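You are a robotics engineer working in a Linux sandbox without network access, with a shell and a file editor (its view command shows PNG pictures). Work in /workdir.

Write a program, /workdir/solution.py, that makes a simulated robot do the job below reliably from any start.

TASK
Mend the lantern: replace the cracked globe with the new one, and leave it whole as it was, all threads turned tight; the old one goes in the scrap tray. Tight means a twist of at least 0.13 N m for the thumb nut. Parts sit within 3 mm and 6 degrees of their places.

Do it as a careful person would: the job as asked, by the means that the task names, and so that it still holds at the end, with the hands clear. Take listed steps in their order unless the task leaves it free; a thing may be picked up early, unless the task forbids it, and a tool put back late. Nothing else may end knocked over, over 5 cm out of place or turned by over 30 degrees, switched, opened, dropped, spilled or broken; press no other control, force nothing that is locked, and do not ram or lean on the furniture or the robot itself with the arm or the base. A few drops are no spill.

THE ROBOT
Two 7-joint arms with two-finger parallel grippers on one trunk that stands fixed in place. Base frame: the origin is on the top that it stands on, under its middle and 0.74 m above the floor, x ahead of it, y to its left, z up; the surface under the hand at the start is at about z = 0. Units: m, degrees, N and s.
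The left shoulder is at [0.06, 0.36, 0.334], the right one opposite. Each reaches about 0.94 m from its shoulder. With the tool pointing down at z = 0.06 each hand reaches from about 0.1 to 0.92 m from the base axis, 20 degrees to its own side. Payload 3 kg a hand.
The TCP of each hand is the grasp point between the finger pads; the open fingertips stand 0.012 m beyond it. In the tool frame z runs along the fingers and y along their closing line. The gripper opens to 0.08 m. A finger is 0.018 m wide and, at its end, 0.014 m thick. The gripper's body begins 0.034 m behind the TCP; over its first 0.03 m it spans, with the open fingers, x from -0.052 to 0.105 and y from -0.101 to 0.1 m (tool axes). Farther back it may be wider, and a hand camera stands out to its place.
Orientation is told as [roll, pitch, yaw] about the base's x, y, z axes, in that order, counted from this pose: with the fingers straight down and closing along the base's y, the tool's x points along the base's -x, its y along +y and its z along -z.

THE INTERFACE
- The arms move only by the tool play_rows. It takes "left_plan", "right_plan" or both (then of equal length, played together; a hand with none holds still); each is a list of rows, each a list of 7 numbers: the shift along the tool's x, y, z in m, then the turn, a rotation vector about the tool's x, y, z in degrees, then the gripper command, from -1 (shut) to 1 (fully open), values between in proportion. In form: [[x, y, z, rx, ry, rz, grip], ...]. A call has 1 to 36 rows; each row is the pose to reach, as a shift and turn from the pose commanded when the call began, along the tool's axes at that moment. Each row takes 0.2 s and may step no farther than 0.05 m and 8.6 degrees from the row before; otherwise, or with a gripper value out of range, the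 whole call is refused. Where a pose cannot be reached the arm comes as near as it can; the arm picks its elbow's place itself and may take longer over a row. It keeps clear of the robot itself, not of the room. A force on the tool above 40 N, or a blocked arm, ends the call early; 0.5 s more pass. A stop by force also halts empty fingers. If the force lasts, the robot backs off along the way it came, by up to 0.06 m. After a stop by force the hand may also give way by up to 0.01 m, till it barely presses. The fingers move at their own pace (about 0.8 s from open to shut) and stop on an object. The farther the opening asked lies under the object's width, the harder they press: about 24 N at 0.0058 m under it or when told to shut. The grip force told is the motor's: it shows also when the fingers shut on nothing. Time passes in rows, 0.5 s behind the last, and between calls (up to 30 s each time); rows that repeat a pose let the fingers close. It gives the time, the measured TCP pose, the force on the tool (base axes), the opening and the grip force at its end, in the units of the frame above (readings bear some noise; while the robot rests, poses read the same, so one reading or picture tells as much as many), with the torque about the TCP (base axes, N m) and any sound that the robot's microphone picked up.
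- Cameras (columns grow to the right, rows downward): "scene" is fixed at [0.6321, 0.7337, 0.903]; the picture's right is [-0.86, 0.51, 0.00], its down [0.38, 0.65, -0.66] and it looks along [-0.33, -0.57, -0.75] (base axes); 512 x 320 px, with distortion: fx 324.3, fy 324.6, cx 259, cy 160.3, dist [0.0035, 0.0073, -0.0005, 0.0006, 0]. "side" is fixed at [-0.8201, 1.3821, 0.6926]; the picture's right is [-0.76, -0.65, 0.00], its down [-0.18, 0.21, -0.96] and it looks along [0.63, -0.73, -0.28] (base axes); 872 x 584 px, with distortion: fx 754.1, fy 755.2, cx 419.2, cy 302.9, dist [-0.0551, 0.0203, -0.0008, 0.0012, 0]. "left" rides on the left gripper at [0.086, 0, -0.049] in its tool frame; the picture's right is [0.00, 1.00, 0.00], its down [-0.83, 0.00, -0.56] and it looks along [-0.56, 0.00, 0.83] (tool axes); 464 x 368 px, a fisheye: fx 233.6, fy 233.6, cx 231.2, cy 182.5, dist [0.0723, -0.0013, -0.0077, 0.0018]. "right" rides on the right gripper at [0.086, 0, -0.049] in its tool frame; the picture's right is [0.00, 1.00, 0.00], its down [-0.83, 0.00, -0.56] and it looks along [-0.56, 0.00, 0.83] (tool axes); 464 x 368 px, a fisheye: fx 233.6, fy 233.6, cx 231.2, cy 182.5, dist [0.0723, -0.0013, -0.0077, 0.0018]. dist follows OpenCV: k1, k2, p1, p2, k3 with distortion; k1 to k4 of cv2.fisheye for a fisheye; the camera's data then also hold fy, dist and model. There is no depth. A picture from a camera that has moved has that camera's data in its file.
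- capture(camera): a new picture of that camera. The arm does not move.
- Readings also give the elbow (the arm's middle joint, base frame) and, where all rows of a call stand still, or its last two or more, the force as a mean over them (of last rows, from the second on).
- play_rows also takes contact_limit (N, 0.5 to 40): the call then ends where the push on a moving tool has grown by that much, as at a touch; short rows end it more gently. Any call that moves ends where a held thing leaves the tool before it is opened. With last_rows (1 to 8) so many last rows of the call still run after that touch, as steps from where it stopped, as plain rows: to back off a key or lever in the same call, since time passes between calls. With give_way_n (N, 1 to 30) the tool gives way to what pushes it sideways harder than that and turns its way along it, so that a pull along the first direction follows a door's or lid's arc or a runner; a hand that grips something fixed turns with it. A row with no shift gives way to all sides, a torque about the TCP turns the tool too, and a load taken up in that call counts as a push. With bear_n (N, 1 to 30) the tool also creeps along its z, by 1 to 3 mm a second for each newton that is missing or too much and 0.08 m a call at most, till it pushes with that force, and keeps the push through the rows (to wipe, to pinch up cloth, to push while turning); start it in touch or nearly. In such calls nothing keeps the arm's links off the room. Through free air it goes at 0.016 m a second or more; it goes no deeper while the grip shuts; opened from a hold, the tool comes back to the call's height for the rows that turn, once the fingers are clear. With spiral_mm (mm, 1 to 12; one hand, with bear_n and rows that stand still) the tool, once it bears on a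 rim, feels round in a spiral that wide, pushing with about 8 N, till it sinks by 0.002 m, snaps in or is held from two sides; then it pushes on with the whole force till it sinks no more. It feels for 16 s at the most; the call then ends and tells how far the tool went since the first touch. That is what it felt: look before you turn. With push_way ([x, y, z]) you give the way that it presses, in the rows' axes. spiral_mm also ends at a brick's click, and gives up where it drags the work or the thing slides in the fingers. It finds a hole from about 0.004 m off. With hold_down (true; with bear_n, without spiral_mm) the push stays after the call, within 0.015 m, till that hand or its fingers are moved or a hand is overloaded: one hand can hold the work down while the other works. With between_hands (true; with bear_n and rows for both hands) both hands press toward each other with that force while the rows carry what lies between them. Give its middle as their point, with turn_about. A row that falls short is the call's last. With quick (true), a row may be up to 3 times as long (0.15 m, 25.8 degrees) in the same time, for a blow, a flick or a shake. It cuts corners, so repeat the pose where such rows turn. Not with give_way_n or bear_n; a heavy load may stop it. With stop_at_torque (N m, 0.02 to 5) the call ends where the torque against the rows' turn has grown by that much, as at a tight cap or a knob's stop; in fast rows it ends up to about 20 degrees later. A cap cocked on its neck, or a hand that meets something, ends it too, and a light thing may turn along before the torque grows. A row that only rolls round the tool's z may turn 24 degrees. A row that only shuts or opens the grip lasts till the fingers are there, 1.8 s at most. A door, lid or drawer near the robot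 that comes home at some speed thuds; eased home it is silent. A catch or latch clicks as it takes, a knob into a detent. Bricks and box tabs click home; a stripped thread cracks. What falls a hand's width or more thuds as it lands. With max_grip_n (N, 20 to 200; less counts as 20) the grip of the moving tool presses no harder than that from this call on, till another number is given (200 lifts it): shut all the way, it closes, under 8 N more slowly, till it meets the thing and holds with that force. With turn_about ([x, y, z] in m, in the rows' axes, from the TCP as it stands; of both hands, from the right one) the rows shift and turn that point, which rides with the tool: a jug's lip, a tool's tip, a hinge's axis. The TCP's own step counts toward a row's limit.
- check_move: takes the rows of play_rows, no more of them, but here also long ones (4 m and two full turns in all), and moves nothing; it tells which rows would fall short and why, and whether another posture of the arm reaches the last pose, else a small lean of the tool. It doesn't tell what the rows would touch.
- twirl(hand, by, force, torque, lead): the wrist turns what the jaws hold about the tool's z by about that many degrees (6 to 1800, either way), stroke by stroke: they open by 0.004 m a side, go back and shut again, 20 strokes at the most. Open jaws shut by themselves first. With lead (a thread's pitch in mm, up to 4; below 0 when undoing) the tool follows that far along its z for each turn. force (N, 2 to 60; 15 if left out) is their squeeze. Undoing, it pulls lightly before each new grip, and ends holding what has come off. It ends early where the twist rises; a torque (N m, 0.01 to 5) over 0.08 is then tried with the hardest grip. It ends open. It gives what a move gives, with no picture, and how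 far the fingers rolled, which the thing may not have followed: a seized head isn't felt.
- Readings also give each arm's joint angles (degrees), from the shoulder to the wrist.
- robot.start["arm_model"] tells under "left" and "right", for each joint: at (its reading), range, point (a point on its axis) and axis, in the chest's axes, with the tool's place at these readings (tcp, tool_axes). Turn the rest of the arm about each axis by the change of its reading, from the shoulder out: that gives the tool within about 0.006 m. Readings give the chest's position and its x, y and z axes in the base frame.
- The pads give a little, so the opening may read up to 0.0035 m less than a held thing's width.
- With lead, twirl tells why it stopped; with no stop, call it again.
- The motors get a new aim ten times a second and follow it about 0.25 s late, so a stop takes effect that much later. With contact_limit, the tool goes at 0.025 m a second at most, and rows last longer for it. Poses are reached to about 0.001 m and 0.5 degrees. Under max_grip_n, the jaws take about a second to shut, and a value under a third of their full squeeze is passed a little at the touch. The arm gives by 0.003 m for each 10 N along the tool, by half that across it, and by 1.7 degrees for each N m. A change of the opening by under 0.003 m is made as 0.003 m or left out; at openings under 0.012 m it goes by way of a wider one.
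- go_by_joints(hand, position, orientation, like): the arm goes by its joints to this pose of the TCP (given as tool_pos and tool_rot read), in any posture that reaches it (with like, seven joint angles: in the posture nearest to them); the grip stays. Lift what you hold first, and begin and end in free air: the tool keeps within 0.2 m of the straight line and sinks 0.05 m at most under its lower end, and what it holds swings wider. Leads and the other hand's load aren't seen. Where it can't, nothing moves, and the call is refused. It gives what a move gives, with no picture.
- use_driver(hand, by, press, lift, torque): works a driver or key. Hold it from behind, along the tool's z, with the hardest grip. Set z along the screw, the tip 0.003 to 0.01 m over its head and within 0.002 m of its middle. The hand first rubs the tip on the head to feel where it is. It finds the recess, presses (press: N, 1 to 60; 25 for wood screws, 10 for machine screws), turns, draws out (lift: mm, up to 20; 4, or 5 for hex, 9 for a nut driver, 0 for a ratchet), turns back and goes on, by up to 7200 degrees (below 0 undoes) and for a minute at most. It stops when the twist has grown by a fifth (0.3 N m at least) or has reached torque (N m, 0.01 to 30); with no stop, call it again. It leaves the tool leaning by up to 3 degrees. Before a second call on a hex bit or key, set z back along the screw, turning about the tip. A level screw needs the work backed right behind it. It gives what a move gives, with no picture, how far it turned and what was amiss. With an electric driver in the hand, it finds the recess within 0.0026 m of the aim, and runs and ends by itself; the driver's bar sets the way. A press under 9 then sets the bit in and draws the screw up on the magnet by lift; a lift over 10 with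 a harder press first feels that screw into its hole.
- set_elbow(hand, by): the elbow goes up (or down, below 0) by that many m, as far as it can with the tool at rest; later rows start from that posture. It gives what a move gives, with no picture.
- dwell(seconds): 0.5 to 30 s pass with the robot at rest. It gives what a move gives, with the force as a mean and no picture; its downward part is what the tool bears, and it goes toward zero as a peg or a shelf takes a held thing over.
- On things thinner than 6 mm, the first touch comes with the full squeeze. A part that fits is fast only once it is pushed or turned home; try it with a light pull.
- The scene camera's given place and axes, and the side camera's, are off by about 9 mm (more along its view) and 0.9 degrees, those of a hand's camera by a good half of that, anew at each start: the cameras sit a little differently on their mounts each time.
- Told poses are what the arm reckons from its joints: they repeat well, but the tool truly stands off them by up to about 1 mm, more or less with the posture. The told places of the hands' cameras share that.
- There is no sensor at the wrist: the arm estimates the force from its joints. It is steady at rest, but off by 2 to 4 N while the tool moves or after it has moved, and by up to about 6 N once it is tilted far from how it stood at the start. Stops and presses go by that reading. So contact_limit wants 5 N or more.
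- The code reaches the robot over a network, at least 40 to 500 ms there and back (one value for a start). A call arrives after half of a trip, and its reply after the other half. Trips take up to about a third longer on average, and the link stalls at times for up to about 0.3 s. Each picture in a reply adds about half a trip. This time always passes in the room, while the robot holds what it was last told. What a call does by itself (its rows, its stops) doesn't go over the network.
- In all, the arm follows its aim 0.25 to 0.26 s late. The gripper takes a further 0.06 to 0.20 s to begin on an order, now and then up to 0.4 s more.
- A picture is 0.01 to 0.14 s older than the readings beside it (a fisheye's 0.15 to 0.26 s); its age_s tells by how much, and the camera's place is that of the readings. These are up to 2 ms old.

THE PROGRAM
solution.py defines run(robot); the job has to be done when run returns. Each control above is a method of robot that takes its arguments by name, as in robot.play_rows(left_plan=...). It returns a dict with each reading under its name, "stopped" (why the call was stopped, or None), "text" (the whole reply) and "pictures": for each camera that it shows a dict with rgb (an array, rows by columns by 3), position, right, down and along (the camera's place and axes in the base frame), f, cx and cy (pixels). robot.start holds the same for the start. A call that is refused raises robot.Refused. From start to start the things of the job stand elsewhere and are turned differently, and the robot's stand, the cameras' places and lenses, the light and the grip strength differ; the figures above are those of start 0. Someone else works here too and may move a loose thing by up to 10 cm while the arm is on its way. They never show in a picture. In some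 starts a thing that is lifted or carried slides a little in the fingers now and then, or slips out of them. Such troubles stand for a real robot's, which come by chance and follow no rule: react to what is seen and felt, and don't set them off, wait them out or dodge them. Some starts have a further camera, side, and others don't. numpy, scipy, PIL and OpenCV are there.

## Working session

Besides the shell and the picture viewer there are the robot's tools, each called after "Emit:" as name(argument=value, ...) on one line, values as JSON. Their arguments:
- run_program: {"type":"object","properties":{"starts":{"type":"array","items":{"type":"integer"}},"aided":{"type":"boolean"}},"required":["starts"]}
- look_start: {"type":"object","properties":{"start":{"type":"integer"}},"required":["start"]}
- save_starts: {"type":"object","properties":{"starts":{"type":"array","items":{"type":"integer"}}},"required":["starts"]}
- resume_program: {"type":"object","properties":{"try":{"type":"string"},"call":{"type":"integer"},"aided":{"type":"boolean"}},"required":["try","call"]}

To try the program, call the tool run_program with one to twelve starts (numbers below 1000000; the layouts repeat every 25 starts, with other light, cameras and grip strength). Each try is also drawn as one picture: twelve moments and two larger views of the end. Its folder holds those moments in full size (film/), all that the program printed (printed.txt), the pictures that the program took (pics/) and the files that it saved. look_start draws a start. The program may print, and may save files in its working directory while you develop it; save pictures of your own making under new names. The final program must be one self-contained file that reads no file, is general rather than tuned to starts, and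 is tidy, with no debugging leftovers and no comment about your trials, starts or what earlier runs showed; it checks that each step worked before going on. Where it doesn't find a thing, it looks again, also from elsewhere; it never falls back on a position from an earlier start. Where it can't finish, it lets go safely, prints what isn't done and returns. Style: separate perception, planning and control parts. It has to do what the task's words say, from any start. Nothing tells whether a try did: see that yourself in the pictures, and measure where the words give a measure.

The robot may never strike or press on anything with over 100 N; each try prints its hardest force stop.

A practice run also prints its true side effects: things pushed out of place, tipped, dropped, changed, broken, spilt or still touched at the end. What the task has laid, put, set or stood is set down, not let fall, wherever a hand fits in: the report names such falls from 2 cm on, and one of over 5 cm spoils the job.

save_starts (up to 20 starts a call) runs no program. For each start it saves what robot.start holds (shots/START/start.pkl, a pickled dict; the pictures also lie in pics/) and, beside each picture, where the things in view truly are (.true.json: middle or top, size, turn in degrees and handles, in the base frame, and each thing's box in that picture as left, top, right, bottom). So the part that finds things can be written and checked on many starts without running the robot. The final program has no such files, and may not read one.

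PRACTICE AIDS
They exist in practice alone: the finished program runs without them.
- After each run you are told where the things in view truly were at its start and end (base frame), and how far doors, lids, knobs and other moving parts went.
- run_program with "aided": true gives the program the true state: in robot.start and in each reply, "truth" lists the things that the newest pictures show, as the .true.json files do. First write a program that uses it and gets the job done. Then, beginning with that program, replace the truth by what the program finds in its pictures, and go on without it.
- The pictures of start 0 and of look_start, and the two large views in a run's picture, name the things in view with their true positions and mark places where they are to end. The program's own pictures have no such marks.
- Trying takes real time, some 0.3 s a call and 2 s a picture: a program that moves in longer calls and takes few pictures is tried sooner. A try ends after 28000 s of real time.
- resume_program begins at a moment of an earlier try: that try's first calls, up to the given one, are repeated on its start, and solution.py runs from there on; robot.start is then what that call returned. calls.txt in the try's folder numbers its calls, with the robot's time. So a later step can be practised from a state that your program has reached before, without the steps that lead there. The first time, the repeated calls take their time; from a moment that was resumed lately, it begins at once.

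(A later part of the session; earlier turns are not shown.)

```bash
cd /workdir && for s in 0 5 7 14 2; do echo "== $s"; grep -E ' stroke ' runs/028_start$s/log.txt | awk '{printf "%s/%s/b%d/r%d ", $4,$8,$11,$15}' | cut -c1-1500; echo; done; sed -n '203,207p' runs/028_start5/calls.txt | cut -c1-420
```

```text
== 0
20/0.23/b-122/r6 20/0.07/b-122/r26 20/-0.05/b-122/r46 20/0.05/b-122/r66 180/-0.01/b-122/r247 180/0.02/b-118/r64 180/0.06/b-114/r240 180/0.0/b-114/r61 180/0.01/b-113/r241 180/0.02/b-112/r61 180/-0.08/b-111/r240 180/0.05/b-110/r61 180/0.05/b-110/r242 180/-0.04/b-110/r65 180/0.1/b-106/r241 180/-0.13/b-104/r53 170/0.03/b-104/r233 -180/-0.05/b-105/r58 -180/0.01/b-108/r241 -180/-0.04/b-109/r62 -180/-0.1/b-109/r242 -180/-0.03/b-109/r62 -180/-0.05/b-110/r243 -180/-0.05/b-110/r63 -180/-0.07/b-110/r243 -180/0.02/b-111/r64 -180/-0.02/b-111/r244 -180/0.07/b-111/r64 -90/-0.06/b-111/r334 -18/-0.01/b-111/r315 -18/-0.01/b-111/r297 -18/-0.01/b-111/r279 -18/0.02/b-111/r261 -18/-0.04/b-112/r256 -18/0.11/b-112/r239 -8/0.08/b-112/r235 -8/0.09/b-112/r227 -8/0.13/b-112/r219 -8/0.16/b-114/r214 

== 5
20/0.11/b-98/r19 20/0.0/b-98/r39 20/0.01/b-98/r59 20/-0.05/b-97/r79 130/0.07/b-97/r208 130/0.08/b-96/r336 130/-0.02/b-96/r104 130/0.0/b-92/r227 130/-0.04/b-92/r355 130/-0.05/b-91/r121 130/0.07/b-91/r248 130/-0.05/b-91/r15 130/0.02/b-90/r143 130/0.1/b-90/r270 130/0.03/b-90/r38 130/0.2/b-90/r165 130/0.03/b-90/r292 130/0.05/b-90/r60 130/0.2/b-90/r188 130/0.05/b-90/r316 110/0.15/b-90/r71 110/0.11/b-90/r176 30/0.01/b-90/r207 -110/-0.01/b-91/r44 -110/0.04/b-91/r294 -110/-0.15/b-92/r184 -110/0.04/b-93/r74 -110/-0.01/b-94/r326 -110/-0.04/b-94/r215 -110/0.08/b-94/r105 -110/-0.01/b-94/r355 -110/-0.02/b-94/r245 -110/-0.04/b-95/r135 -110/0.06/b-96/r26 -110/0.15/b-100/r280 -110/-0.0/b-100/r170 -110/0.08/b-100/r60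 -110/-0.0/b-100/r309 -110/0.02/b-100/r199 -110/-0.03/b-100/r89 -110/0.01/b-100/r339 -90/-0.1/b-100/r248 -18/-0.03/b-100/r230 -18/-0.01/b-100/r212 -18/-0.01/b-100/r195 -18/0.03/b-100/r178 -18/0.04/b-100/r160 -18/0.07/b-100/r153 -8/0.05/b-100/r145 -8/0.09/b-100/r137 -8/0.1/b-105/r134 -8/0.09/b-110/r133 -8/0.06/b-117/r133 -8/0.12/b-120/r130 -8/-0.0/b-122/r129 -8/0.14/b-124/r125 

== 7
20/0.17/b-24/r14 20/0.03/b-24/r14 20/0.01/b-24/r30 20/0.0/b-24/r49 90/0.03/b-24/r54 90/-0.02/b-23/r61 90/-0.03/b-23/r151 90/-0.07/b-23/r241 90/-0.02/b-23/r331 90/-0.01/b-23/r62 90/0.05/b-23/r152 90/0.02/b-23/r242 90/0.08/b-23/r331 90/0.03/b-23/r59 90/0.0/b-22/r146 90/0.04/b-22/r233 90/-0.09/b-22/r318 90/-0.02/b-22/r45 90/-0.01/b-22/r131 90/0.04/b-22/r216 90/0.08/b-22/r301 90/0.0/b-22/r26 90/-0.04/b-22/r111 90/0.01/b-22/r196 90/-0.08/b-22/r280 90/0.07/b-22/r5 90/0.02/b-21/r88 90/0.07/b-21/r171 90/0.05/b-21/r254 80/-0.04/b-21/r335 90/-0.05/b-21/r68 90/0.02/b-21/r158 90/0.04/b-21/r248 90/0.05/b-21/r342 90/-0.04/b-21/r72 90/0.03/b-21/r163 90/0.08/b-21/r253 90/-0.06/b-21/r343 -90/-0.04/b-21/r262 -90/0.07/b-21/r179 -90/-0.05/b-21/r97 -90/0.05/b-23/r18 -90/-0.05/b-23/r293 -90/-0.02/b-23/r210 -90/-0.04/b-23/r127 -90/-0.13/b-23/r43 -90/-0.04/b-23/r320 -90/0.05/b-23/r236 -90/0.15/b-23/r151 -90/-0.0/b-23/r68 -90/-0.05/b-25/r346 -90/-0.01/b-25/r260 -90/0.06/b-26/r176 -90/-0.05/b-25/r90 -90/-0.09/b-25/r5 -90/-0.0/b-26/r279 -90/-0.04/b-26/r194 -90/-0.0/b-26/r108 -90/0.04/b-26/r21 -90/-0.03/b-26/r294 -90/0.08/b-27/r208 -18/0.02/b-27/r190 -18/0.01/b-27/r172 -18/-0.02/b-27/r154 -18/-0.0/b-27/r135 -18/-0.04/b-27/r117 -18/0.05/b-27/r99 -18/0.05/b-27/r81 -18/-0.04/b-27/r62 -18/0.03/b-27/r44 -18/0.02/b-27/r27 -18/0.01/b-27/r9 -18/0.02/b-27/r351 -18/0.09/b-28/r334 -8/0.12/b-28/r326 -8/0.1/b-33/r323 -8/0.14/b-34/r316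 -8/0.17/b-35/r310 

== 14
20/0.11/b-94/r17 20/0.01/b-86/r29 20/0.03/b-86/r49 20/0.0/b-86/r69 180/0.13/b-86/r249 180/0.05/b-83/r66 180/0.01/b-79/r242 180/0.04/b-79/r62 180/-0.07/b-77/r240 180/-0.08/b-70/r54 180/-0.02/b-68/r232 180/0.1/b-65/r48 180/0.04/b-64/r228 180/0.06/b-63/r47 180/0.01/b-62/r226 180/0.03/b-58/r42 170/-0.09/b-58/r208 

== 2
20/0.13/b-147/r17 20/0.03/b-147/r37 20/-0.02/b-147/r57 20/0.01/b-147/r77 180/0.16/b-147/r257 180/-0.16/b-147/r77 180/0.05/b-146/r257 180/-0.06/b-146/r78 180/-0.1/b-146/r259 180/-0.17/b-146/r79 180/-0.01/b-146/r259 180/-0.02/b-146/r80 180/0.02/b-146/r261 180/0.0/b-146/r82 180/0.02/b-146/r262 180/-0.1/b-145/r82 170/-0.01/b-145/r252 

203 336.6 s play_rows
204 338.6 s play_rows
205 339.2 s capture
206 341.2 s play_rows
207 342.6 s play_rows
```

```bash
cd /workdir; ls; wc -l src/*.py dev/*.py
```

```text
build.sh
dev
old
pics
runs
shots
solution.py
src
start0
    26 src/00_head.py
    60 src/10_things.py
   120 src/20_kinematics.py
    66 src/30_camera.py
   148 src/31_view.py
    75 src/32_map.py
    77 src/33_sight.py
   368 src/40_planning.py
   122 src/50_control.py
   356 src/51_handler.py
    94 src/52_thread.py
   105 src/60_job.py
    54 dev/aided.py
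    70 dev/base.py
    27 dev/cal1.py
    17 dev/cal2.py
    64 dev/col.py
    40 dev/data.py
    29 dev/devlib.py
    17 dev/e1.py
    17 dev/e10.py
    18 dev/e11.py
    13 dev/e12.py
    19 dev/e2.py
    15 dev/e3.py
    31 dev/e4.py
    18 dev/e5.py
    18 dev/e6.py
    17 dev/e7.py
    25 dev/e8.py
    19 dev/e9.py
    15 dev/feas.py
    11 dev/fing0.py
     9 dev/fing1.py
    10 dev/fing2.py
    27 dev/fing3.py
    41 dev/fing4.py
    14 dev/fing5.py
    37 dev/kin.py
    19 dev/lay.py
    10 dev/lay2.py
    15 dev/m2.py
    97 dev/mock.py
     9 dev/mod1.py
    14 dev/mont.py
    36 dev/ov.py
    31 dev/prof.py
     5 dev/pv.py
    25 dev/s1.py
    30 dev/shapes0.py
    33 dev/t_col.py
    34 dev/t_find.py
    17 dev/t_find2.py
    29 dev/t_held.py
    19 dev/t_map.py
    11 dev/t_map0.py
     8 dev/t_mount.py
    11 dev/t_paper.py
    26 dev/t_shape.py
     8 dev/tw.py
    34 dev/tw2.py
    60 dev/vis0.py
    71 dev/watch.py
    10 dev/zoom.py
  2971 total
```

```bash
cd /workdir; cat src/00_head.py src/10_things.py src/20_kinematics.py src/30_camera.py
```

```text
"""Mend the lantern: take it apart, change the globe, scrap the old one, put it together again.

The file has five parts: what is known of the things, the arms' kinematics, perception,
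planning and control. The job itself is at the end. Units are m, degrees, N and s.
"""
import time
from contextlib import suppress
from copy import copy
from dataclasses import dataclass, replace
from functools import partial

import cv2
import numpy as np
from scipy import ndimage
from scipy.spatial.transform import Rotation

HANDS = ('left', 'right')
UP = np.array([0., 0., 1.])
LEVEL = np.array([1., 1., 0.])    # takes the height out of a shift
OPEN = 0.08                       # the fingers' full opening


class Trouble(Exception):
    """A step did not work out."""


# ---------------------------------------------------------------- the things

@dataclass(frozen=True)
class Grasp:
    tilt: float        # of the fingers from straight down
    height: float      # of the TCP over the part's foot
    short: float = 0.  # how far the TCP stays short of the part's axis


@dataclass(frozen=True)
class Drum:
    """An upright cylinder in a thing's shape. One without height is a ring."""
    radius: float
    bottom: float
    top: float
    colour: str = ''   # none for a ring or hole that hides nothing


@dataclass(frozen=True, eq=False)
class Part:
    name: str
    radius: float
    height: float
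    shape: tuple
    seat: float = 0.        # height of its foot in the lantern
    meets: float = 0.       # and where, on its way down, it first needs to be in line
    width: float = 0.       # between the pads
    fit: Grasp = None       # the grasp that passes it over the rod
    loose: tuple = ()       # grasps that serve away from the rod


def tilted(height):
    """Grasps from above, the straightest first."""
    return tuple(Grasp(tilt, height, 0.002 * (tilt > 30)) for tilt in (0, 20, -25, 40))


TRAY_FLOOR = 0.004
LEAD = 0.00125 / 360    # how far the nut rises for each degree
THREAD = 2160.          # the turn from the thread's start to the nut's seat
NUT = Part('thumb nut', 0.016, 0.020, (Drum(.0155, .006, .016, 'black'), Drum(.012, .02, .02)),
           0.176, 0.19, 0.031, Grasp(0, 0.0155), tilted(0.0155))
HOOD = Part('hood', 0.046, 0.036,
            (Drum(.046, .002, .006, 'green'), Drum(.018, .02, .034, 'green'), Drum(.016, .036, .036), Drum(.0043, .036, .036)),
            0.140, 0.183, 0.0355, Grasp(0, 0.032), tilted(0.033))
GUARD = Part('guard', 0.0375, 0.097,
             (Drum(.0128, .085, .097, 'pale'), Drum(.0043, .097, .097),
              *(Drum(radius, height, height) for radius in (.033, .036) for height in (.003, .045))),
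             0.052, 0.106, 0.0253, Grasp(75, 0.101, 0.002), tilted(0.104))
REFLECTOR = Part('reflector', 0.029, 0.021,
                 (Drum(.0288, .0093, .0093, 'pale'), Drum(.0108, .012, .021, 'pale'), Drum(.0045, .021, .021)),
                 0.115, 0.19, 0.0215, Grasp(75, 0.023, 0.002), (Grasp(0, 0.023),))
NEW_GLOBE = Part('new globe', 0.028, 0.070, (Drum(.0281, 0, .07, 'glass'), Drum(.0255, .07, .07)),
                 0.052, 0.062, 0.0555, Grasp(75, 0.053, 0.003), tilted(0.057))
OLD_GLOBE = replace(NEW_GLOBE, name='cracked globe', shape=(Drum(.0281, 0, .07, 'amber'), Drum(.0255, .07, .07)))
LANTERN = Part('lantern', 0.05, 0.06, (Drum(.0443, .002, .04, 'green'),))
ROD = Part('rod', 0.006, 0.19, (Drum(.008, .07, .11, 'pale'), Drum(.0035, .11, .19, 'pale')))
TRAY = Part('tray', 0.088, 0.035, (Drum(.08, .033, .033, 'red'),))
WHOLE = (LANTERN, ROD, OLD_GLOBE, REFLECTOR, GUARD, HOOD, NUT)    # the lantern as it is found


# ---------------------------------------------------------------- kinematics

# The left arm is the mirror image of the right one, so one chain serves for both.
MIRROR = {'left': np.array([1., -1., 1.]), 'right': np.array([1., 1., 1.])}
ARM_FOOT = np.array([0.06, -0.36, 0.])
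LINKS = ((0, 0.334, 0), (0, 0, -1), (0, 0.316, 1), (0.0825, 0, 1),
         (-0.0825, 0.384, -1), (0, 0, 1), (0.088, 0, 1), (0, 0.207, 0))   # length, offset, twist
JOINT_SIGN = np.array([1., 1., 1., -1., 1., -1., 1.])
JOINT_ZERO = np.array([0., 0., 0., 0., 0., 180., 45.])
JOINT_MIN = np.array([-164., -99., -164., 6., -164., -33., -209.])
JOINT_MAX = np.array([164., 99., 164., 174., 164., 179., 119.])
REST = np.array([-90., -10., 0., 110., 0., 85., 0.])
FINGERS_DOWN = np.diag([-1., 1., -1.])

# Balls that cover the arm: link, place in the link's frame, radius. Link 7 is the tool.
BALLS = np.array(
    [(0, 0, 0, -0.17, .065), (0, 0, 0, -0.11, .062), (0, 0, -0.03, -0.04, .06), (0, 0, -0.075, 0, .062),
     (1, 0, 0, 0.075, .062), (1, 0, 0, 0.02, .06), (1, 0, -0.06, 0.03, .06), (1, 0, -0.12, 0, .06),
     (1, 0, -0.17, 0, .06), (2, 0, 0, -0.11, .06), (2, 0, 0, -0.06, .06), (2, 0.04, 0.03, -0.02, .055),
     (2, 0.0825, 0.06, 0, .058), (2, 0.0825, 0.02, 0, .056), (3, 0, 0, 0.06, .058), (3, 0, 0, 0.02, .056),
     (3, -0.04, 0.03, 0.03, .055), (3, -0.0825, 0.06, 0, .058), (3, -0.0825, 0.11, 0, .058),
     (4, 0, 0, -0.23, .058), (4, 0, 0.03, -0.19, .05), (4, 0, 0.06, -0.15, .042), (4, 0, 0.08, -0.10, .038),
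     (4, 0, 0.085, -0.055, .042), (4, 0, 0.082, 0, .054), (4, 0, 0.03, 0, .052), (5, 0, 0, 0.003, .054),
     (5, 0.045, 0, 0, .047), (5, 0.088, 0.042, 0, .05), (5, 0.088, -0.01, 0, .05),
     (6, 0, 0, 0.075, .05), (6, 0.045, 0.045, 0.085, .03), (6, 0.06, 0.06, 0.085, .022)]
    + [(7, 0, y, z, .034) for y in (-0.071, -0.036, 0, 0.036, 0.071) for z in (-0.064, -0.09)]
    + [(7, 0.086, 0, -0.056, .024), (7, 0.05, 0, -0.08, .018), (7, -0.036, 0, -0.062, .024)]
    + [(7, 0, y, z, r) for s in (-1, 1) for y, z, r in ((s * 0.047, 0.002, .013), (s * 0.062, -0.02, .016))])
BALL_LINK = BALLS[:, 0].astype(int)
BALL_RADIUS = BALLS[:, 4]
# The trunk as rounded blocks: back, front, middle (of |y|), half width, rounding, top.
TRUNK = ((-0.005, -0.005, 0, 0, 0.053, 0.08), (-0.095, 0.06, 0, 0.026, 0.008, 0.102),
         (-0.07, 0.06, 0.36, 0.075, 0.02, 0.025), (-0.025, 0.06, 0.36, 0, 0.08, 0.04),
         (-0.02, 0.06, 0.36, 0, 0.068, 0.10), (0.05, 0.06, 0.36, 0, 0.06, 0.2))


def level(heading):
    """The level unit vector with this heading."""
    a = np.radians(heading)
    return np.stack([np.cos(a), np.sin(a), np.zeros_like(a)], -1)


def wrapped(angle):
    return (angle + 180) % 360 - 180


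def tool_axes(heading, tilt):
    """The tool with its fingers tilted toward the heading and its camera on the upper, far side."""
    ahead, t = level(heading), np.radians(tilt)[..., None]
    x, z = np.cos(t) * ahead + np.sin(t) * UP, np.sin(t) * ahead - np.cos(t) * UP
    return np.stack([x, np.cross(z, x), z], -1)


def link_frames(joints):
    """Origins (n, 8, 3) and axes (n, 8, 3, 3) of the right arm's links and tool."""
    angles = np.radians(np.atleast_2d(joints) * JOINT_SIGN + JOINT_ZERO)
    angles = np.column_stack([angles, np.full(len(angles), np.radians(135.))])
    cos, sin = np.cos(angles)[:, :, None], np.sin(angles)[:, :, None]
    origins, axes = np.empty((len(angles), 8, 3)), np.empty((len(angles), 8, 3, 3))
    origin, (x, y, z) = ARM_FOOT, np.eye(3)
    for i, (length, offset, twist) in enumerate(LINKS):
        if twist:
            y, z = twist * z, -twist * y
        origin = origin + length * x + offset * z
        x, y = cos[:, i] * x + sin[:, i] * y, cos[:, i] * y - sin[:, i] * x
        origins[:, i], axes[:, i, :, 0], axes[:, i, :, 1], axes[:, i, :, 2] = origin, x, y, z
    return origins, axes


def tool_pose(hand, joints):
    """The TCP and the tool's axes in one posture."""
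    origins, axes = link_frames(joints)
    m = MIRROR[hand]
    return origins[0, 7] * m, axes[0, 7] * np.outer(m, m)


def arm_balls(hand, joints):
    """The middles of the balls that cover the arm (n, k, 3), and the TCP (n, 3)."""
    origins, axes = link_frames(joints)
    balls = [origins[:, i, None] + (axes[:, i] @ BALLS[BALL_LINK == i, 1:4].T).transpose(0, 2, 1) for i in range(8)]
    return np.concatenate(balls, 1) * MIRROR[hand], origins[:, 7] * MIRROR[hand]


def solve_ik(hand, joints, position, axes, rounds):
    """Steps of least joint motion toward tool poses, as the arm itself takes them.

    Gives the postures, what they miss the poses by, and how freely the tool can move there.
    """
    m = MIRROR[hand]
    position, axes = position * m, axes * np.outer(m, m)
    for left in range(rounds, -1, -1):
        origins, frames = link_frames(joints)
        twist = np.cross(frames[:, 7], axes, axis=-2).sum(-1) / 2
        error = np.concatenate([position - origins[:, 7], 0.3 * twist], 1)
        spin = frames[:, :7, :, 2] * JOINT_SIGN[:, None]
        jacobian = np.concatenate([np.cross(spin, origins[:, 7:] - origins[:, :7]), 0.3 * spin], 2)
        gram = jacobian.transpose(0, 2, 1) @ jacobian
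        if not left:
            miss = np.linalg.norm(position - origins[:, 7], axis=1) + 0.1 * np.linalg.norm(frames[:, 7] - axes, axis=(1, 2))
            return joints, miss, np.sqrt(np.abs(np.linalg.det(gram))) / 0.027
        step = np.degrees(jacobian @ np.linalg.solve(gram + 2e-5 * np.eye(6), error[:, :, None]))[:, :, 0]
        step *= np.minimum(1, 30 / (1e-9 + np.abs(step).max(1)))[:, None]
        joints = np.clip(joints + step, JOINT_MIN, JOINT_MAX)


def joint_room(joints):
    """How far the joints are from their nearest limit."""
    return np.minimum(joints - JOINT_MIN, JOINT_MAX - joints).min(-1)


def trunk_distance(points):
    """Distance of points from the camera pole and the arms' feet."""
    x, y, z = np.moveaxis(points, -1, 0)
    distance = np.hypot(x + 0.02 + 0.17 * np.maximum(z - 0.1, 0), y) - 0.026
    for back, front, middle, half_width, rounding, top in TRUNK:
        across = np.hypot(x - np.clip(x, back, front), np.maximum(np.abs(np.abs(y) - middle) - half_width, 0)) - rounding
        distance = np.minimum(distance, np.hypot(np.maximum(across, 0), np.maximum(z - top, 0)))
    return distance


# ---------------------------------------------------------------- perception: the hand cameras

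CAMERA = np.array([0.086, 0., -0.049])    # in the tool's frame
CAMERA_TILT = 34.
CAMERA_AXES = Rotation.from_euler('zy', [90, -CAMERA_TILT], degrees=True).as_matrix()
MOUNT_SPREAD = np.array([0.004, 0.004, 0.008, 0.008, 0.008, 0.008])   # in m and radians
# Corners of an open finger, and two points on the edge of the gripper's body, in the tool's frame.
HAND_CORNERS = np.array([(8.9, 55, 9.2), (8.5, 49.8, 9.8), (7.7, 40.2, 10.2), (9, 55, -4.1), (9.9, 48.9, -5.7),
                         (-8.9, 48.1, -6), (-9, 40, -5.2), (9.8, 66.6, -22.7), (-9.1, 55.4, -20.6), (9.2, 67.1, -31.4),
                         (14.4, 0, -35), (14.4, 80, -35), (-9, 40, 10), (-9, 52, -35)]) / 1000
# Edges between these corners, each with its brighter side on the same hand.
HAND_EDGES = ((1, 4), (4, 5), (2, 1), (5, 6), (3, 0), (7, 3), (9, 7), (5, 8), (11, 10))
FINGER_PIECES = ((0, 2, 12, 6, 5, 3), (3, 5, 8, 7), (7, 8, 13, 9))


def project(lens, points):
    """The pixels of points that are given in a fisheye's axes."""
    x, y, z = np.moveaxis(np.float32(points), -1, 0)
    off_axis = np.hypot(x, y) + 1e-9
    angle = np.minimum(np.arctan2(off_axis, z), 1.5)
    scale = angle * np.polyval(np.float32([*lens['dist'][::-1], 1]), angle * angle) / off_axis
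    return np.float32(np.stack([lens['f'] * scale * x + lens['cx'], lens['fy'] * scale * y + lens['cy']], -1))


def sample(image, pixels):
    """The image's values at these pixels; zero outside it."""
    rows = pixels.reshape(-1, pixels.shape[-2], 2)
    values = cv2.remap(np.float32(image), rows, None, cv2.INTER_LINEAR)
    return values.reshape(pixels.shape[:-1] + image.shape[2:])


def climb(score, start, spread, rounds=12, count=200):
    """The values near start with the best score, by drawing ever closer round the best of a batch."""
    random, best, cover = np.random.default_rng(0), np.array(start, float), np.diag(np.square(spread))
    for _ in range(rounds):
        batch = random.multivariate_normal(best, cover, count, method='cholesky')
        elite = batch[np.argsort(-score(batch))[:count // 8]]
        cover = 0.3 * cover + 0.7 * (elite - best).T @ (elite - best) / len(elite)
        best = elite.mean(0)
    return best


def find_mount(pictures):
    """How a camera truly sits on its hand (a shift and a turn in its axes), from where it shows the open fingers."""
    ends = np.array([HAND_CORNERS[list(edge[::side])] * [1, side, 1] for edge in HAND_EDGES for side in (1, -1)])
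    shares = np.linspace(0.2, 0.8, 7)[:, None, None]
    points, onward = ((ends[:, 0] + s * (ends[:, 1] - ends[:, 0]) - CAMERA).reshape(-1, 3) @ CAMERA_AXES
                      for s in (shares, shares + 0.02))
    brightness = np.log(np.float32(np.median([picture['rgb'][..., 2] for picture in pictures], 0)) + 25)

    def pixels(points, mounts):
        return project(pictures[0], (points - mounts[:, None, :3]) @ Rotation.from_rotvec(mounts[:, 3:]).as_matrix())

    def score(mounts):
        place = pixels(points, mounts)
        along = pixels(onward, mounts) - place
        across = along[..., ::-1] * [1, -1] / np.linalg.norm(along, axis=-1, keepdims=True)
        return (sample(slope, place) * across).sum((1, 2)) - 0.1 * blur * np.square(mounts / MOUNT_SPREAD).sum(1)

    mount = np.zeros(6)
    for blur, share in ((6, 1.2), (3, 0.4), (1.2, 0.15)):
        slope = np.dstack(np.gradient(cv2.GaussianBlur(brightness, (0, 0), blur))[::-1]) * blur * 2.5
        mount = climb(score, mount, MOUNT_SPREAD * [share, share, share, 0.5, 0.5, 0.5], 16, 400)
    return mount
```

```bash
cd /workdir; cat src/31_view.py src/32_map.py src/33_sight.py
```

```text
SPACING = {'fine': 0.018, 'coarse': 0.035}    # radians between the points of an outline


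def ramp(value, low, high):
    return np.clip((value - low) / (high - low), 0, 1)


def edge_map(rgb):
    """For each pixel the cosine and sine of twice an edge's direction, scaled from 0 (no edge) to 1 (on an edge)."""
    down, right = np.gradient(cv2.GaussianBlur(np.sqrt(np.float32(rgb) + 8), (0, 0), 1.), axis=(0, 1))
    xx, yy, xy = (right * right).sum(2), (down * down).sum(2), (right * down).sum(2)
    scale = cv2.dilate(xx + yy, np.ones((3, 3))) + 4 * np.median(xx + yy) + 0.03
    return np.dstack([xx - yy, 2 * xy]) / scale[..., None]


class View:
    """A picture from a hand's camera, with the camera's true place."""

    def __init__(self, picture, mount, opening):
        told = np.column_stack([picture[name] for name in ('right', 'down', 'along')])
        self.picture = picture
        self.eye, self.axes = picture['position'] + told @ mount[:3], told @ Rotation.from_rotvec(mount[3:]).as_matrix()
        self.tool_axes = told @ CAMERA_AXES.T
        self.tcp = picture['position'] - self.tool_axes @ CAMERA
        logs = np.log(cv2.GaussianBlur(np.float32(picture['rgb']), (0, 0), 1.2) + 6)
        self.hue, self.light = logs[..., ::2] - logs[..., 1:2], logs.mean(2)
        edges = edge_map(picture['rgb'])
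        self.edges = {'fine': edges, 'coarse': 1.4 * cv2.GaussianBlur(edges, (0, 0), 1.8)}
        self.colours = {}
        rows, columns = np.indices(self.light.shape)
        self.clear = np.uint8(np.hypot(rows - picture['cy'], columns - picture['cx']) < 1.15 * picture['f'])
        for side in (-1, 1):
            corners = (HAND_CORNERS - [0, 0.04 - opening / 2, 0]) * [1, side, 1]
            for piece in FINGER_PIECES:
                self.hide(self.tcp + corners[list(piece)] @ self.tool_axes.T)
        for y in np.arange(-0.1, 0.1, 0.02):
            body = [(0.0144, y + step, z) for step in (0, 0.02) for z in (-0.035, -0.06)]
            self.hide(self.tcp + body @ self.tool_axes.T)

    def pixels(self, points):
        return project(self.picture, (points - self.eye) @ self.axes)

    def hide(self, points):
        """Leave out what lies behind the solid with these corners."""
        hull = cv2.convexHull(np.int32(np.round(self.pixels(points))))
        cv2.fillConvexPoly(self.clear, hull, 0)
        cv2.polylines(self.clear, [hull], True, 0, 5)

    def sort_colours(self, table_hue):
        """Rate each pixel for each colour. Hues count from the table's, which takes out the camera's cast."""
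        red, blue = np.moveaxis(self.hue - np.float32(table_hue), -1, 0)
        table = 1 - ramp(np.hypot((red + 0.7 * blue) / 0.11, (blue - red + 0.05) / 0.2), 0.8, 1.2)
        light = self.light - np.average(self.light, weights=table + 0.01)
        green, scarlet = ramp(-red, 0.35, 0.55), ramp(red + blue, 0.3, 0.6)
        pale = ramp(blue - red, 0.1, 0.25) * ramp(light, -0.7, -0.3) * (1 - green)
        self.colours = dict(table=table, green=green, red=scarlet, amber=ramp(-blue, 0.15, 0.35) * (1 - green),
                            pale=pale, glass=pale, white=pale * ramp(light, 0.15, 0.35),
                            black=ramp(-light, 0.4, 0.8) * (1 - green) * (1 - scarlet))

    def rate(self, outline, points, grain):
        """How well the picture bears out each point of the outline, for each of n placings; and which are in sight."""
        pixels = self.pixels(points)
        rating = np.zeros(pixels.shape[:2], np.float32)
        for colour in set(outline.colours):
            some = outline.colours == colour
            if colour:
                rating[:, some] = sample(self.colours[colour], pixels[:, some])
            else:
                middle = points[:, some].mean(0)
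                x, y = (self.pixels(middle + 0.001 * outline.tangents[some]) - self.pixels(middle)).T
                direction = np.column_stack([y * y - x * x, -2 * x * y]) / (x * x + y * y + 1e-9)[:, None]
                rating[:, some] = (sample(self.edges[grain], pixels[:, some]) * direction).sum(-1)
        return rating, sample(self.clear, pixels)


class Outline:
    """What a camera sees of a stack of things: points on their edges, and points on their faces with their colours."""

    def __init__(self, stack, eye, spacing):
        """stack gives each thing's foot; spacing is the angle between points as seen from the eye."""
        drums = [(thing, drum, foot) for thing, foot in stack.items() for drum in thing.shape]
        pieces = []
        for thing, drum, foot in drums:
            step = spacing * np.linalg.norm(foot + drum.top * UP - eye)
            headings = np.linspace(0, 360, int(6.3 * drum.radius / step) + 6, endpoint=False) + 7777 * drum.radius
            toward = (eye - foot)[:2]
            facing = np.degrees(np.arctan2(toward[1], toward[0]))
            half = np.degrees(np.arccos(drum.radius / max(drum.radius, np.hypot(*toward))))
            heights = np.arange(drum.bottom + step / 2, drum.top, 1.5 * step)[:, None, None] * UP
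            sides, front = (foot + (heights + drum.radius * level(facing + half * np.array([-share, share]))).reshape(-1, 3)
                            for share in (1, 0.5))
            if thing is not TRAY:
                pieces += [(thing, foot + drum.radius * level(headings) + height * UP, level(headings + 90), '')
                           for height in {drum.bottom, drum.top}] + [(thing, sides, UP, '')]
            if drum.colour:
                pieces.append((thing, front, UP, drum.colour))
            if drum.colour not in ('', 'glass'):
                pieces.append((thing, foot + 0.8 * drum.radius * level(headings[::2]) + drum.top * UP, UP, drum.colour))
        owners, points, tangents, colours = (np.concatenate(column) for column in zip(*(
            (np.full(len(points), thing), points, np.broadcast_to(tangent, points.shape), np.full(len(points), colour, object))
            for thing, points, tangent, colour in pieces)))
        seen, rays = np.ones(len(points), bool), eye - points
        for thing, drum, foot in drums:
            if drum.colour:
                first, last = (np.clip((foot[2] + height - points[:, 2]) / rays[:, 2], 0, 1) for height in (drum.bottom, drum.top))
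                offset = (points - foot)[:, :2]
                nearest = np.clip(-(offset * rays[:, :2]).sum(1) / np.square(rays[:, :2]).sum(1), first, last)
                behind = ((np.linalg.norm(offset + nearest[:, None] * rays[:, :2], axis=1) < drum.radius - 0.0006)
                          & (points[:, 2] < foot[2] + drum.top - 1e-4))
                seen &= ~behind | ((drum.colour == 'glass') & (colours == ''))
        self.points, self.tangents, self.owners, self.colours = points[seen], tangents[seen], owners[seen], colours[seen]


def match(views, stack, moves, grain, only=None):
    """How well the views show the stack, or only that thing of it, after each of some similar moves.

    A move is a shift, which may be followed by a lean about the TCP (a rotation vector).
    """
    middle, sums = moves[:, :3].mean(0), np.zeros((2, 3, len(moves)))
    for view in views:
        outline = Outline({thing: foot + middle for thing, foot in stack.items()}, view.eye, SPACING[grain])
        points = outline.points + (moves[:, None, :3] - middle)
        if moves.shape[1] > 3:
            points = view.tcp + (points - view.tcp) @ Rotation.from_rotvec(-moves[:, 3:]).as_matrix()
        rating, seen = view.rate(outline, points, grain)
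        counts = (outline.owners == only) | (only is None)
        for total, some in zip(sums, (counts & (outline.colours == ''), counts & (outline.colours != ''))):
            total += (rating * seen)[:, some].sum(1), seen[:, some].sum(1), np.full(len(moves), some.sum())
    edges, colours = sums[:, 0] / np.maximum(sums[:, 1], 0.4 * sums[:, 2] + 1e-6)
    return edges * (0.6 + 0.6 * colours) + 0.1 * colours if sums[0, 2, 0] else colours - 0.25


def grid(reach, step):
    """Level shifts that fill a square."""
    ticks = np.arange(-reach, reach + step / 2, step)
    return np.stack(np.meshgrid(ticks, ticks, [0.]), -1).reshape(-1, 3)


def best_shifts(views, stack, shifts, tile, count):
    """The shifts at which the stack is most likely, each the best of a square of that width."""
    tiles = np.unique(np.round(shifts / tile), axis=0, return_inverse=True)[1]
    found = []
    for some in (shifts[tiles == index] for index in np.unique(tiles)):
        scores = match(views, stack, some, 'coarse')
        found.append((scores.max(), some[scores.argmax()]))
    return [shift for _, shift in sorted(found, key=lambda entry: -entry[0])[:count]]


# ---------------------------------------------------------------- perception: the table

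MAP_CORNER = np.array([-0.3, -0.9])
MAP_CELL = 0.01
MAP_SHAPE = (121, 181)
TALL, LOW, BEYOND = 0.28, 0.12, 0.06    # the most that stands up: a paper sign, other clutter, things off the table


def map_points():
    """The places of the table map's cells."""
    return np.dstack([np.moveaxis(np.indices(MAP_SHAPE), 0, -1) * MAP_CELL + MAP_CORNER, np.zeros(MAP_SHAPE)])


def map_lookup(values, points):
    index = np.moveaxis((points[..., :2] - MAP_CORNER) / MAP_CELL, -1, 0)
    return ndimage.map_coordinates(values, index, order=1, mode='nearest')


def map_distance(cells):
    """How far each cell is from the nearest of these."""
    return ndimage.distance_transform_edt(~cells) * MAP_CELL if cells.any() else np.ones(MAP_SHAPE)


def patches(cells, least):
    """The cells that lie in patches of at least so many."""
    labels = ndimage.label(cells)[0]
    return cells & (np.bincount(labels.ravel())[labels] >= least)


def usual_hue(views):
    """The commonest hue of the table top between the arms."""
    ground = grid(0.2, 0.01) + [0.3, 0, 0]
    hues = np.concatenate([sample(view.hue, view.pixels(ground))[sample(view.clear, view.pixels(ground)) > 0.99] for view in views])
    hue = np.median(hues, 0)
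    for _ in range(5):
        hue = hues[np.linalg.norm(hues - hue, axis=1) < 0.1].mean(0)
    return hue


def colour_votes(views, colour, points):
    """How many of the views show this colour at each point, and how many show the point at all."""
    votes = [sample(np.dstack([view.colours[colour] * view.clear, view.clear]), view.pixels(points)) for view in views]
    return np.moveaxis(np.sum(votes, 0), -1, 0)


def table_top(views):
    """The cells within the table's edges."""
    labels = ndimage.label(ndimage.binary_opening(colour_votes(views, 'table', map_points())[0] > 0.8, iterations=2))[0]
    bare = labels == 1 + np.bincount(labels.ravel(), minlength=2)[1:].argmax()
    rows, columns = np.nonzero(bare)
    return cv2.fillConvexPoly(np.zeros(MAP_SHAPE, np.uint8), cv2.convexHull(np.column_stack([columns, rows])), 1) > 0


def clutter_heights(views, top, feet):
    """How high things may stand in each cell, apart from the robot and those with known feet.

    Space is empty where a camera sees the bare table through it.
    """
    ground = map_points()
    known = trunk_distance(ground) < 0.06
    for thing, foot in feet.items():
        known |= np.linalg.norm((ground - foot)[..., :2], axis=-1) < thing.radius + 0.04
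    (bare, seen), white = colour_votes(views, 'table', ground), colour_votes(views, 'white', ground)[0]
    full = ndimage.binary_opening((bare < 0.7) & ~known, np.ones((3, 3)))
    paper = full & top & (trunk_distance(ground) > 0.15) & (ndimage.uniform_filter(white / (seen + 0.01), 5) > 0.4)
    near_paper = map_distance(patches(ndimage.binary_opening(paper, iterations=2), 200)) < 0.12
    heights = np.zeros(MAP_SHAPE)
    for height in np.arange(0, TALL, 0.02):
        full &= colour_votes(views, 'table', ground + height * UP)[0] < 0.7
        heights[full] = height + 0.02
        full |= ndimage.binary_dilation(full & near_paper & top, np.ones((3, 3)))
    heights = np.minimum(heights, np.where(near_paper, TALL, np.where(top, LOW, BEYOND)))
    return np.maximum(heights, np.minimum(ndimage.maximum_filter(heights, 3), 0.04))


# ---------------------------------------------------------------- perception: finding things

FOUND = {'fine': 0.35, 'coarse': 0.27}    # least match of a stack, from near and from afar
SHOWN = 0.38                              # least match of its uppermost part
HOLD_SPREAD = np.array([0.002, 0.002, 0.008, 0.12])   # of a held part: ahead, aside, up, lean in radians


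def shifted(stack, shift):
    return {thing: foot + shift for thing, foot in stack.items()}


class Sight:
    """Finds things in the pictures of the hands' cameras. A stack gives the feet of things that stand on one spot."""

    def __init__(self, pictures):
        """pictures holds, for each hand, some pictures of the table that were taken with open fingers."""
        self.mounts = {hand: find_mount(some) for hand, some in pictures.items()}
        self.hues = {hand: usual_hue([View(picture, self.mounts[hand], OPEN) for picture in some])
                     for hand, some in pictures.items()}

    def view(self, hand, picture, opening=OPEN):
        view = View(picture, self.mounts[hand], opening)
        view.sort_colours(self.hues[hand])
        return view

    @staticmethod
    def find(views, stack, shifts, others=(), grain='fine'):
        """The shift, near one of those given, at which the views show the stack; or None.

        others lists things with their feet, where the stack cannot be.
        """
        for thing, foot in others:
            room = thing.radius + 0.01 if thing is not TRAY else 0
            shifts = shifts[np.linalg.norm((next(iter(stack.values())) + shifts - foot)[:, :2], axis=1) >= room]
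        best, least = None, FOUND[grain]
        for start in best_shifts(views, stack, shifts, 0.04 if grain == 'fine' else 0.1, 4):
            shift = climb(lambda moves: match(views, stack, moves, grain) - 0.01 * np.square((moves - start)[:, 2] / 0.002),
                          start, [0.002, 0.002, 0.001], 8, 80)
            score = match(views, stack, shift[None], grain)[0]
            if score > least:
                best, least = shift, score
        return best

    def search(self, views, stack, area, others):
        """The level shift that takes a stack from the origin to where it stands in this area of the map; or None."""
        bare, seen = colour_votes(views, 'table', map_points())
        area = area & ndimage.binary_dilation(bare < 0.7 * seen, iterations=2)
        shifts = grid(0.9, 0.005) + [0.3, 0, 0]
        shift = self.find(views, stack, shifts[map_lookup(np.float32(area), shifts) > 0.5], others, 'coarse')
        return None if shift is None else shift * LEVEL

    @staticmethod
    def shows(view, stack, part):
        """Whether this part of the stack is there."""
        return match([view], stack, np.zeros((1, 3)), 'fine', part)[0] > SHOWN

    def raised(self, view, stack):
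        """Whether the stack has been lifted off the table."""
        shift = self.find([view], stack, np.concatenate([grid(0.004, 0.002) + height * UP for height in (0, 0.006, 0.012)]))
        return shift is not None and shift[2] > 0.005

    @staticmethod
    def hold(view, stack):
        """How a stack sits in the fingers: its shift from these feet, and its lean about the tool's y."""
        aside = view.tool_axes[:, 1]
        basis = np.zeros((4, 6))
        basis[:3, :3], basis[3, 3:] = (np.cross(UP, aside), aside, UP), aside * (NUT not in stack)

        def score(values, grain='fine'):
            return match([view], stack, values @ basis, grain) - 0.01 * np.square(values / HOLD_SPREAD).sum(1)

        ticks = [-0.003, 0, 0.003], [0.], np.arange(-0.02, 0.005, 0.002), np.radians(np.arange(-18, 19, 6))
        values = np.stack(np.meshgrid(*ticks), -1).reshape(-1, 4)
        values = climb(score, values[score(values, 'coarse').argmax()], [0.0012, 0.001, 0.0015, 0.04], 10, 120)
        return (values @ basis)[:3], np.degrees(values[3]) * (NUT not in stack)
```

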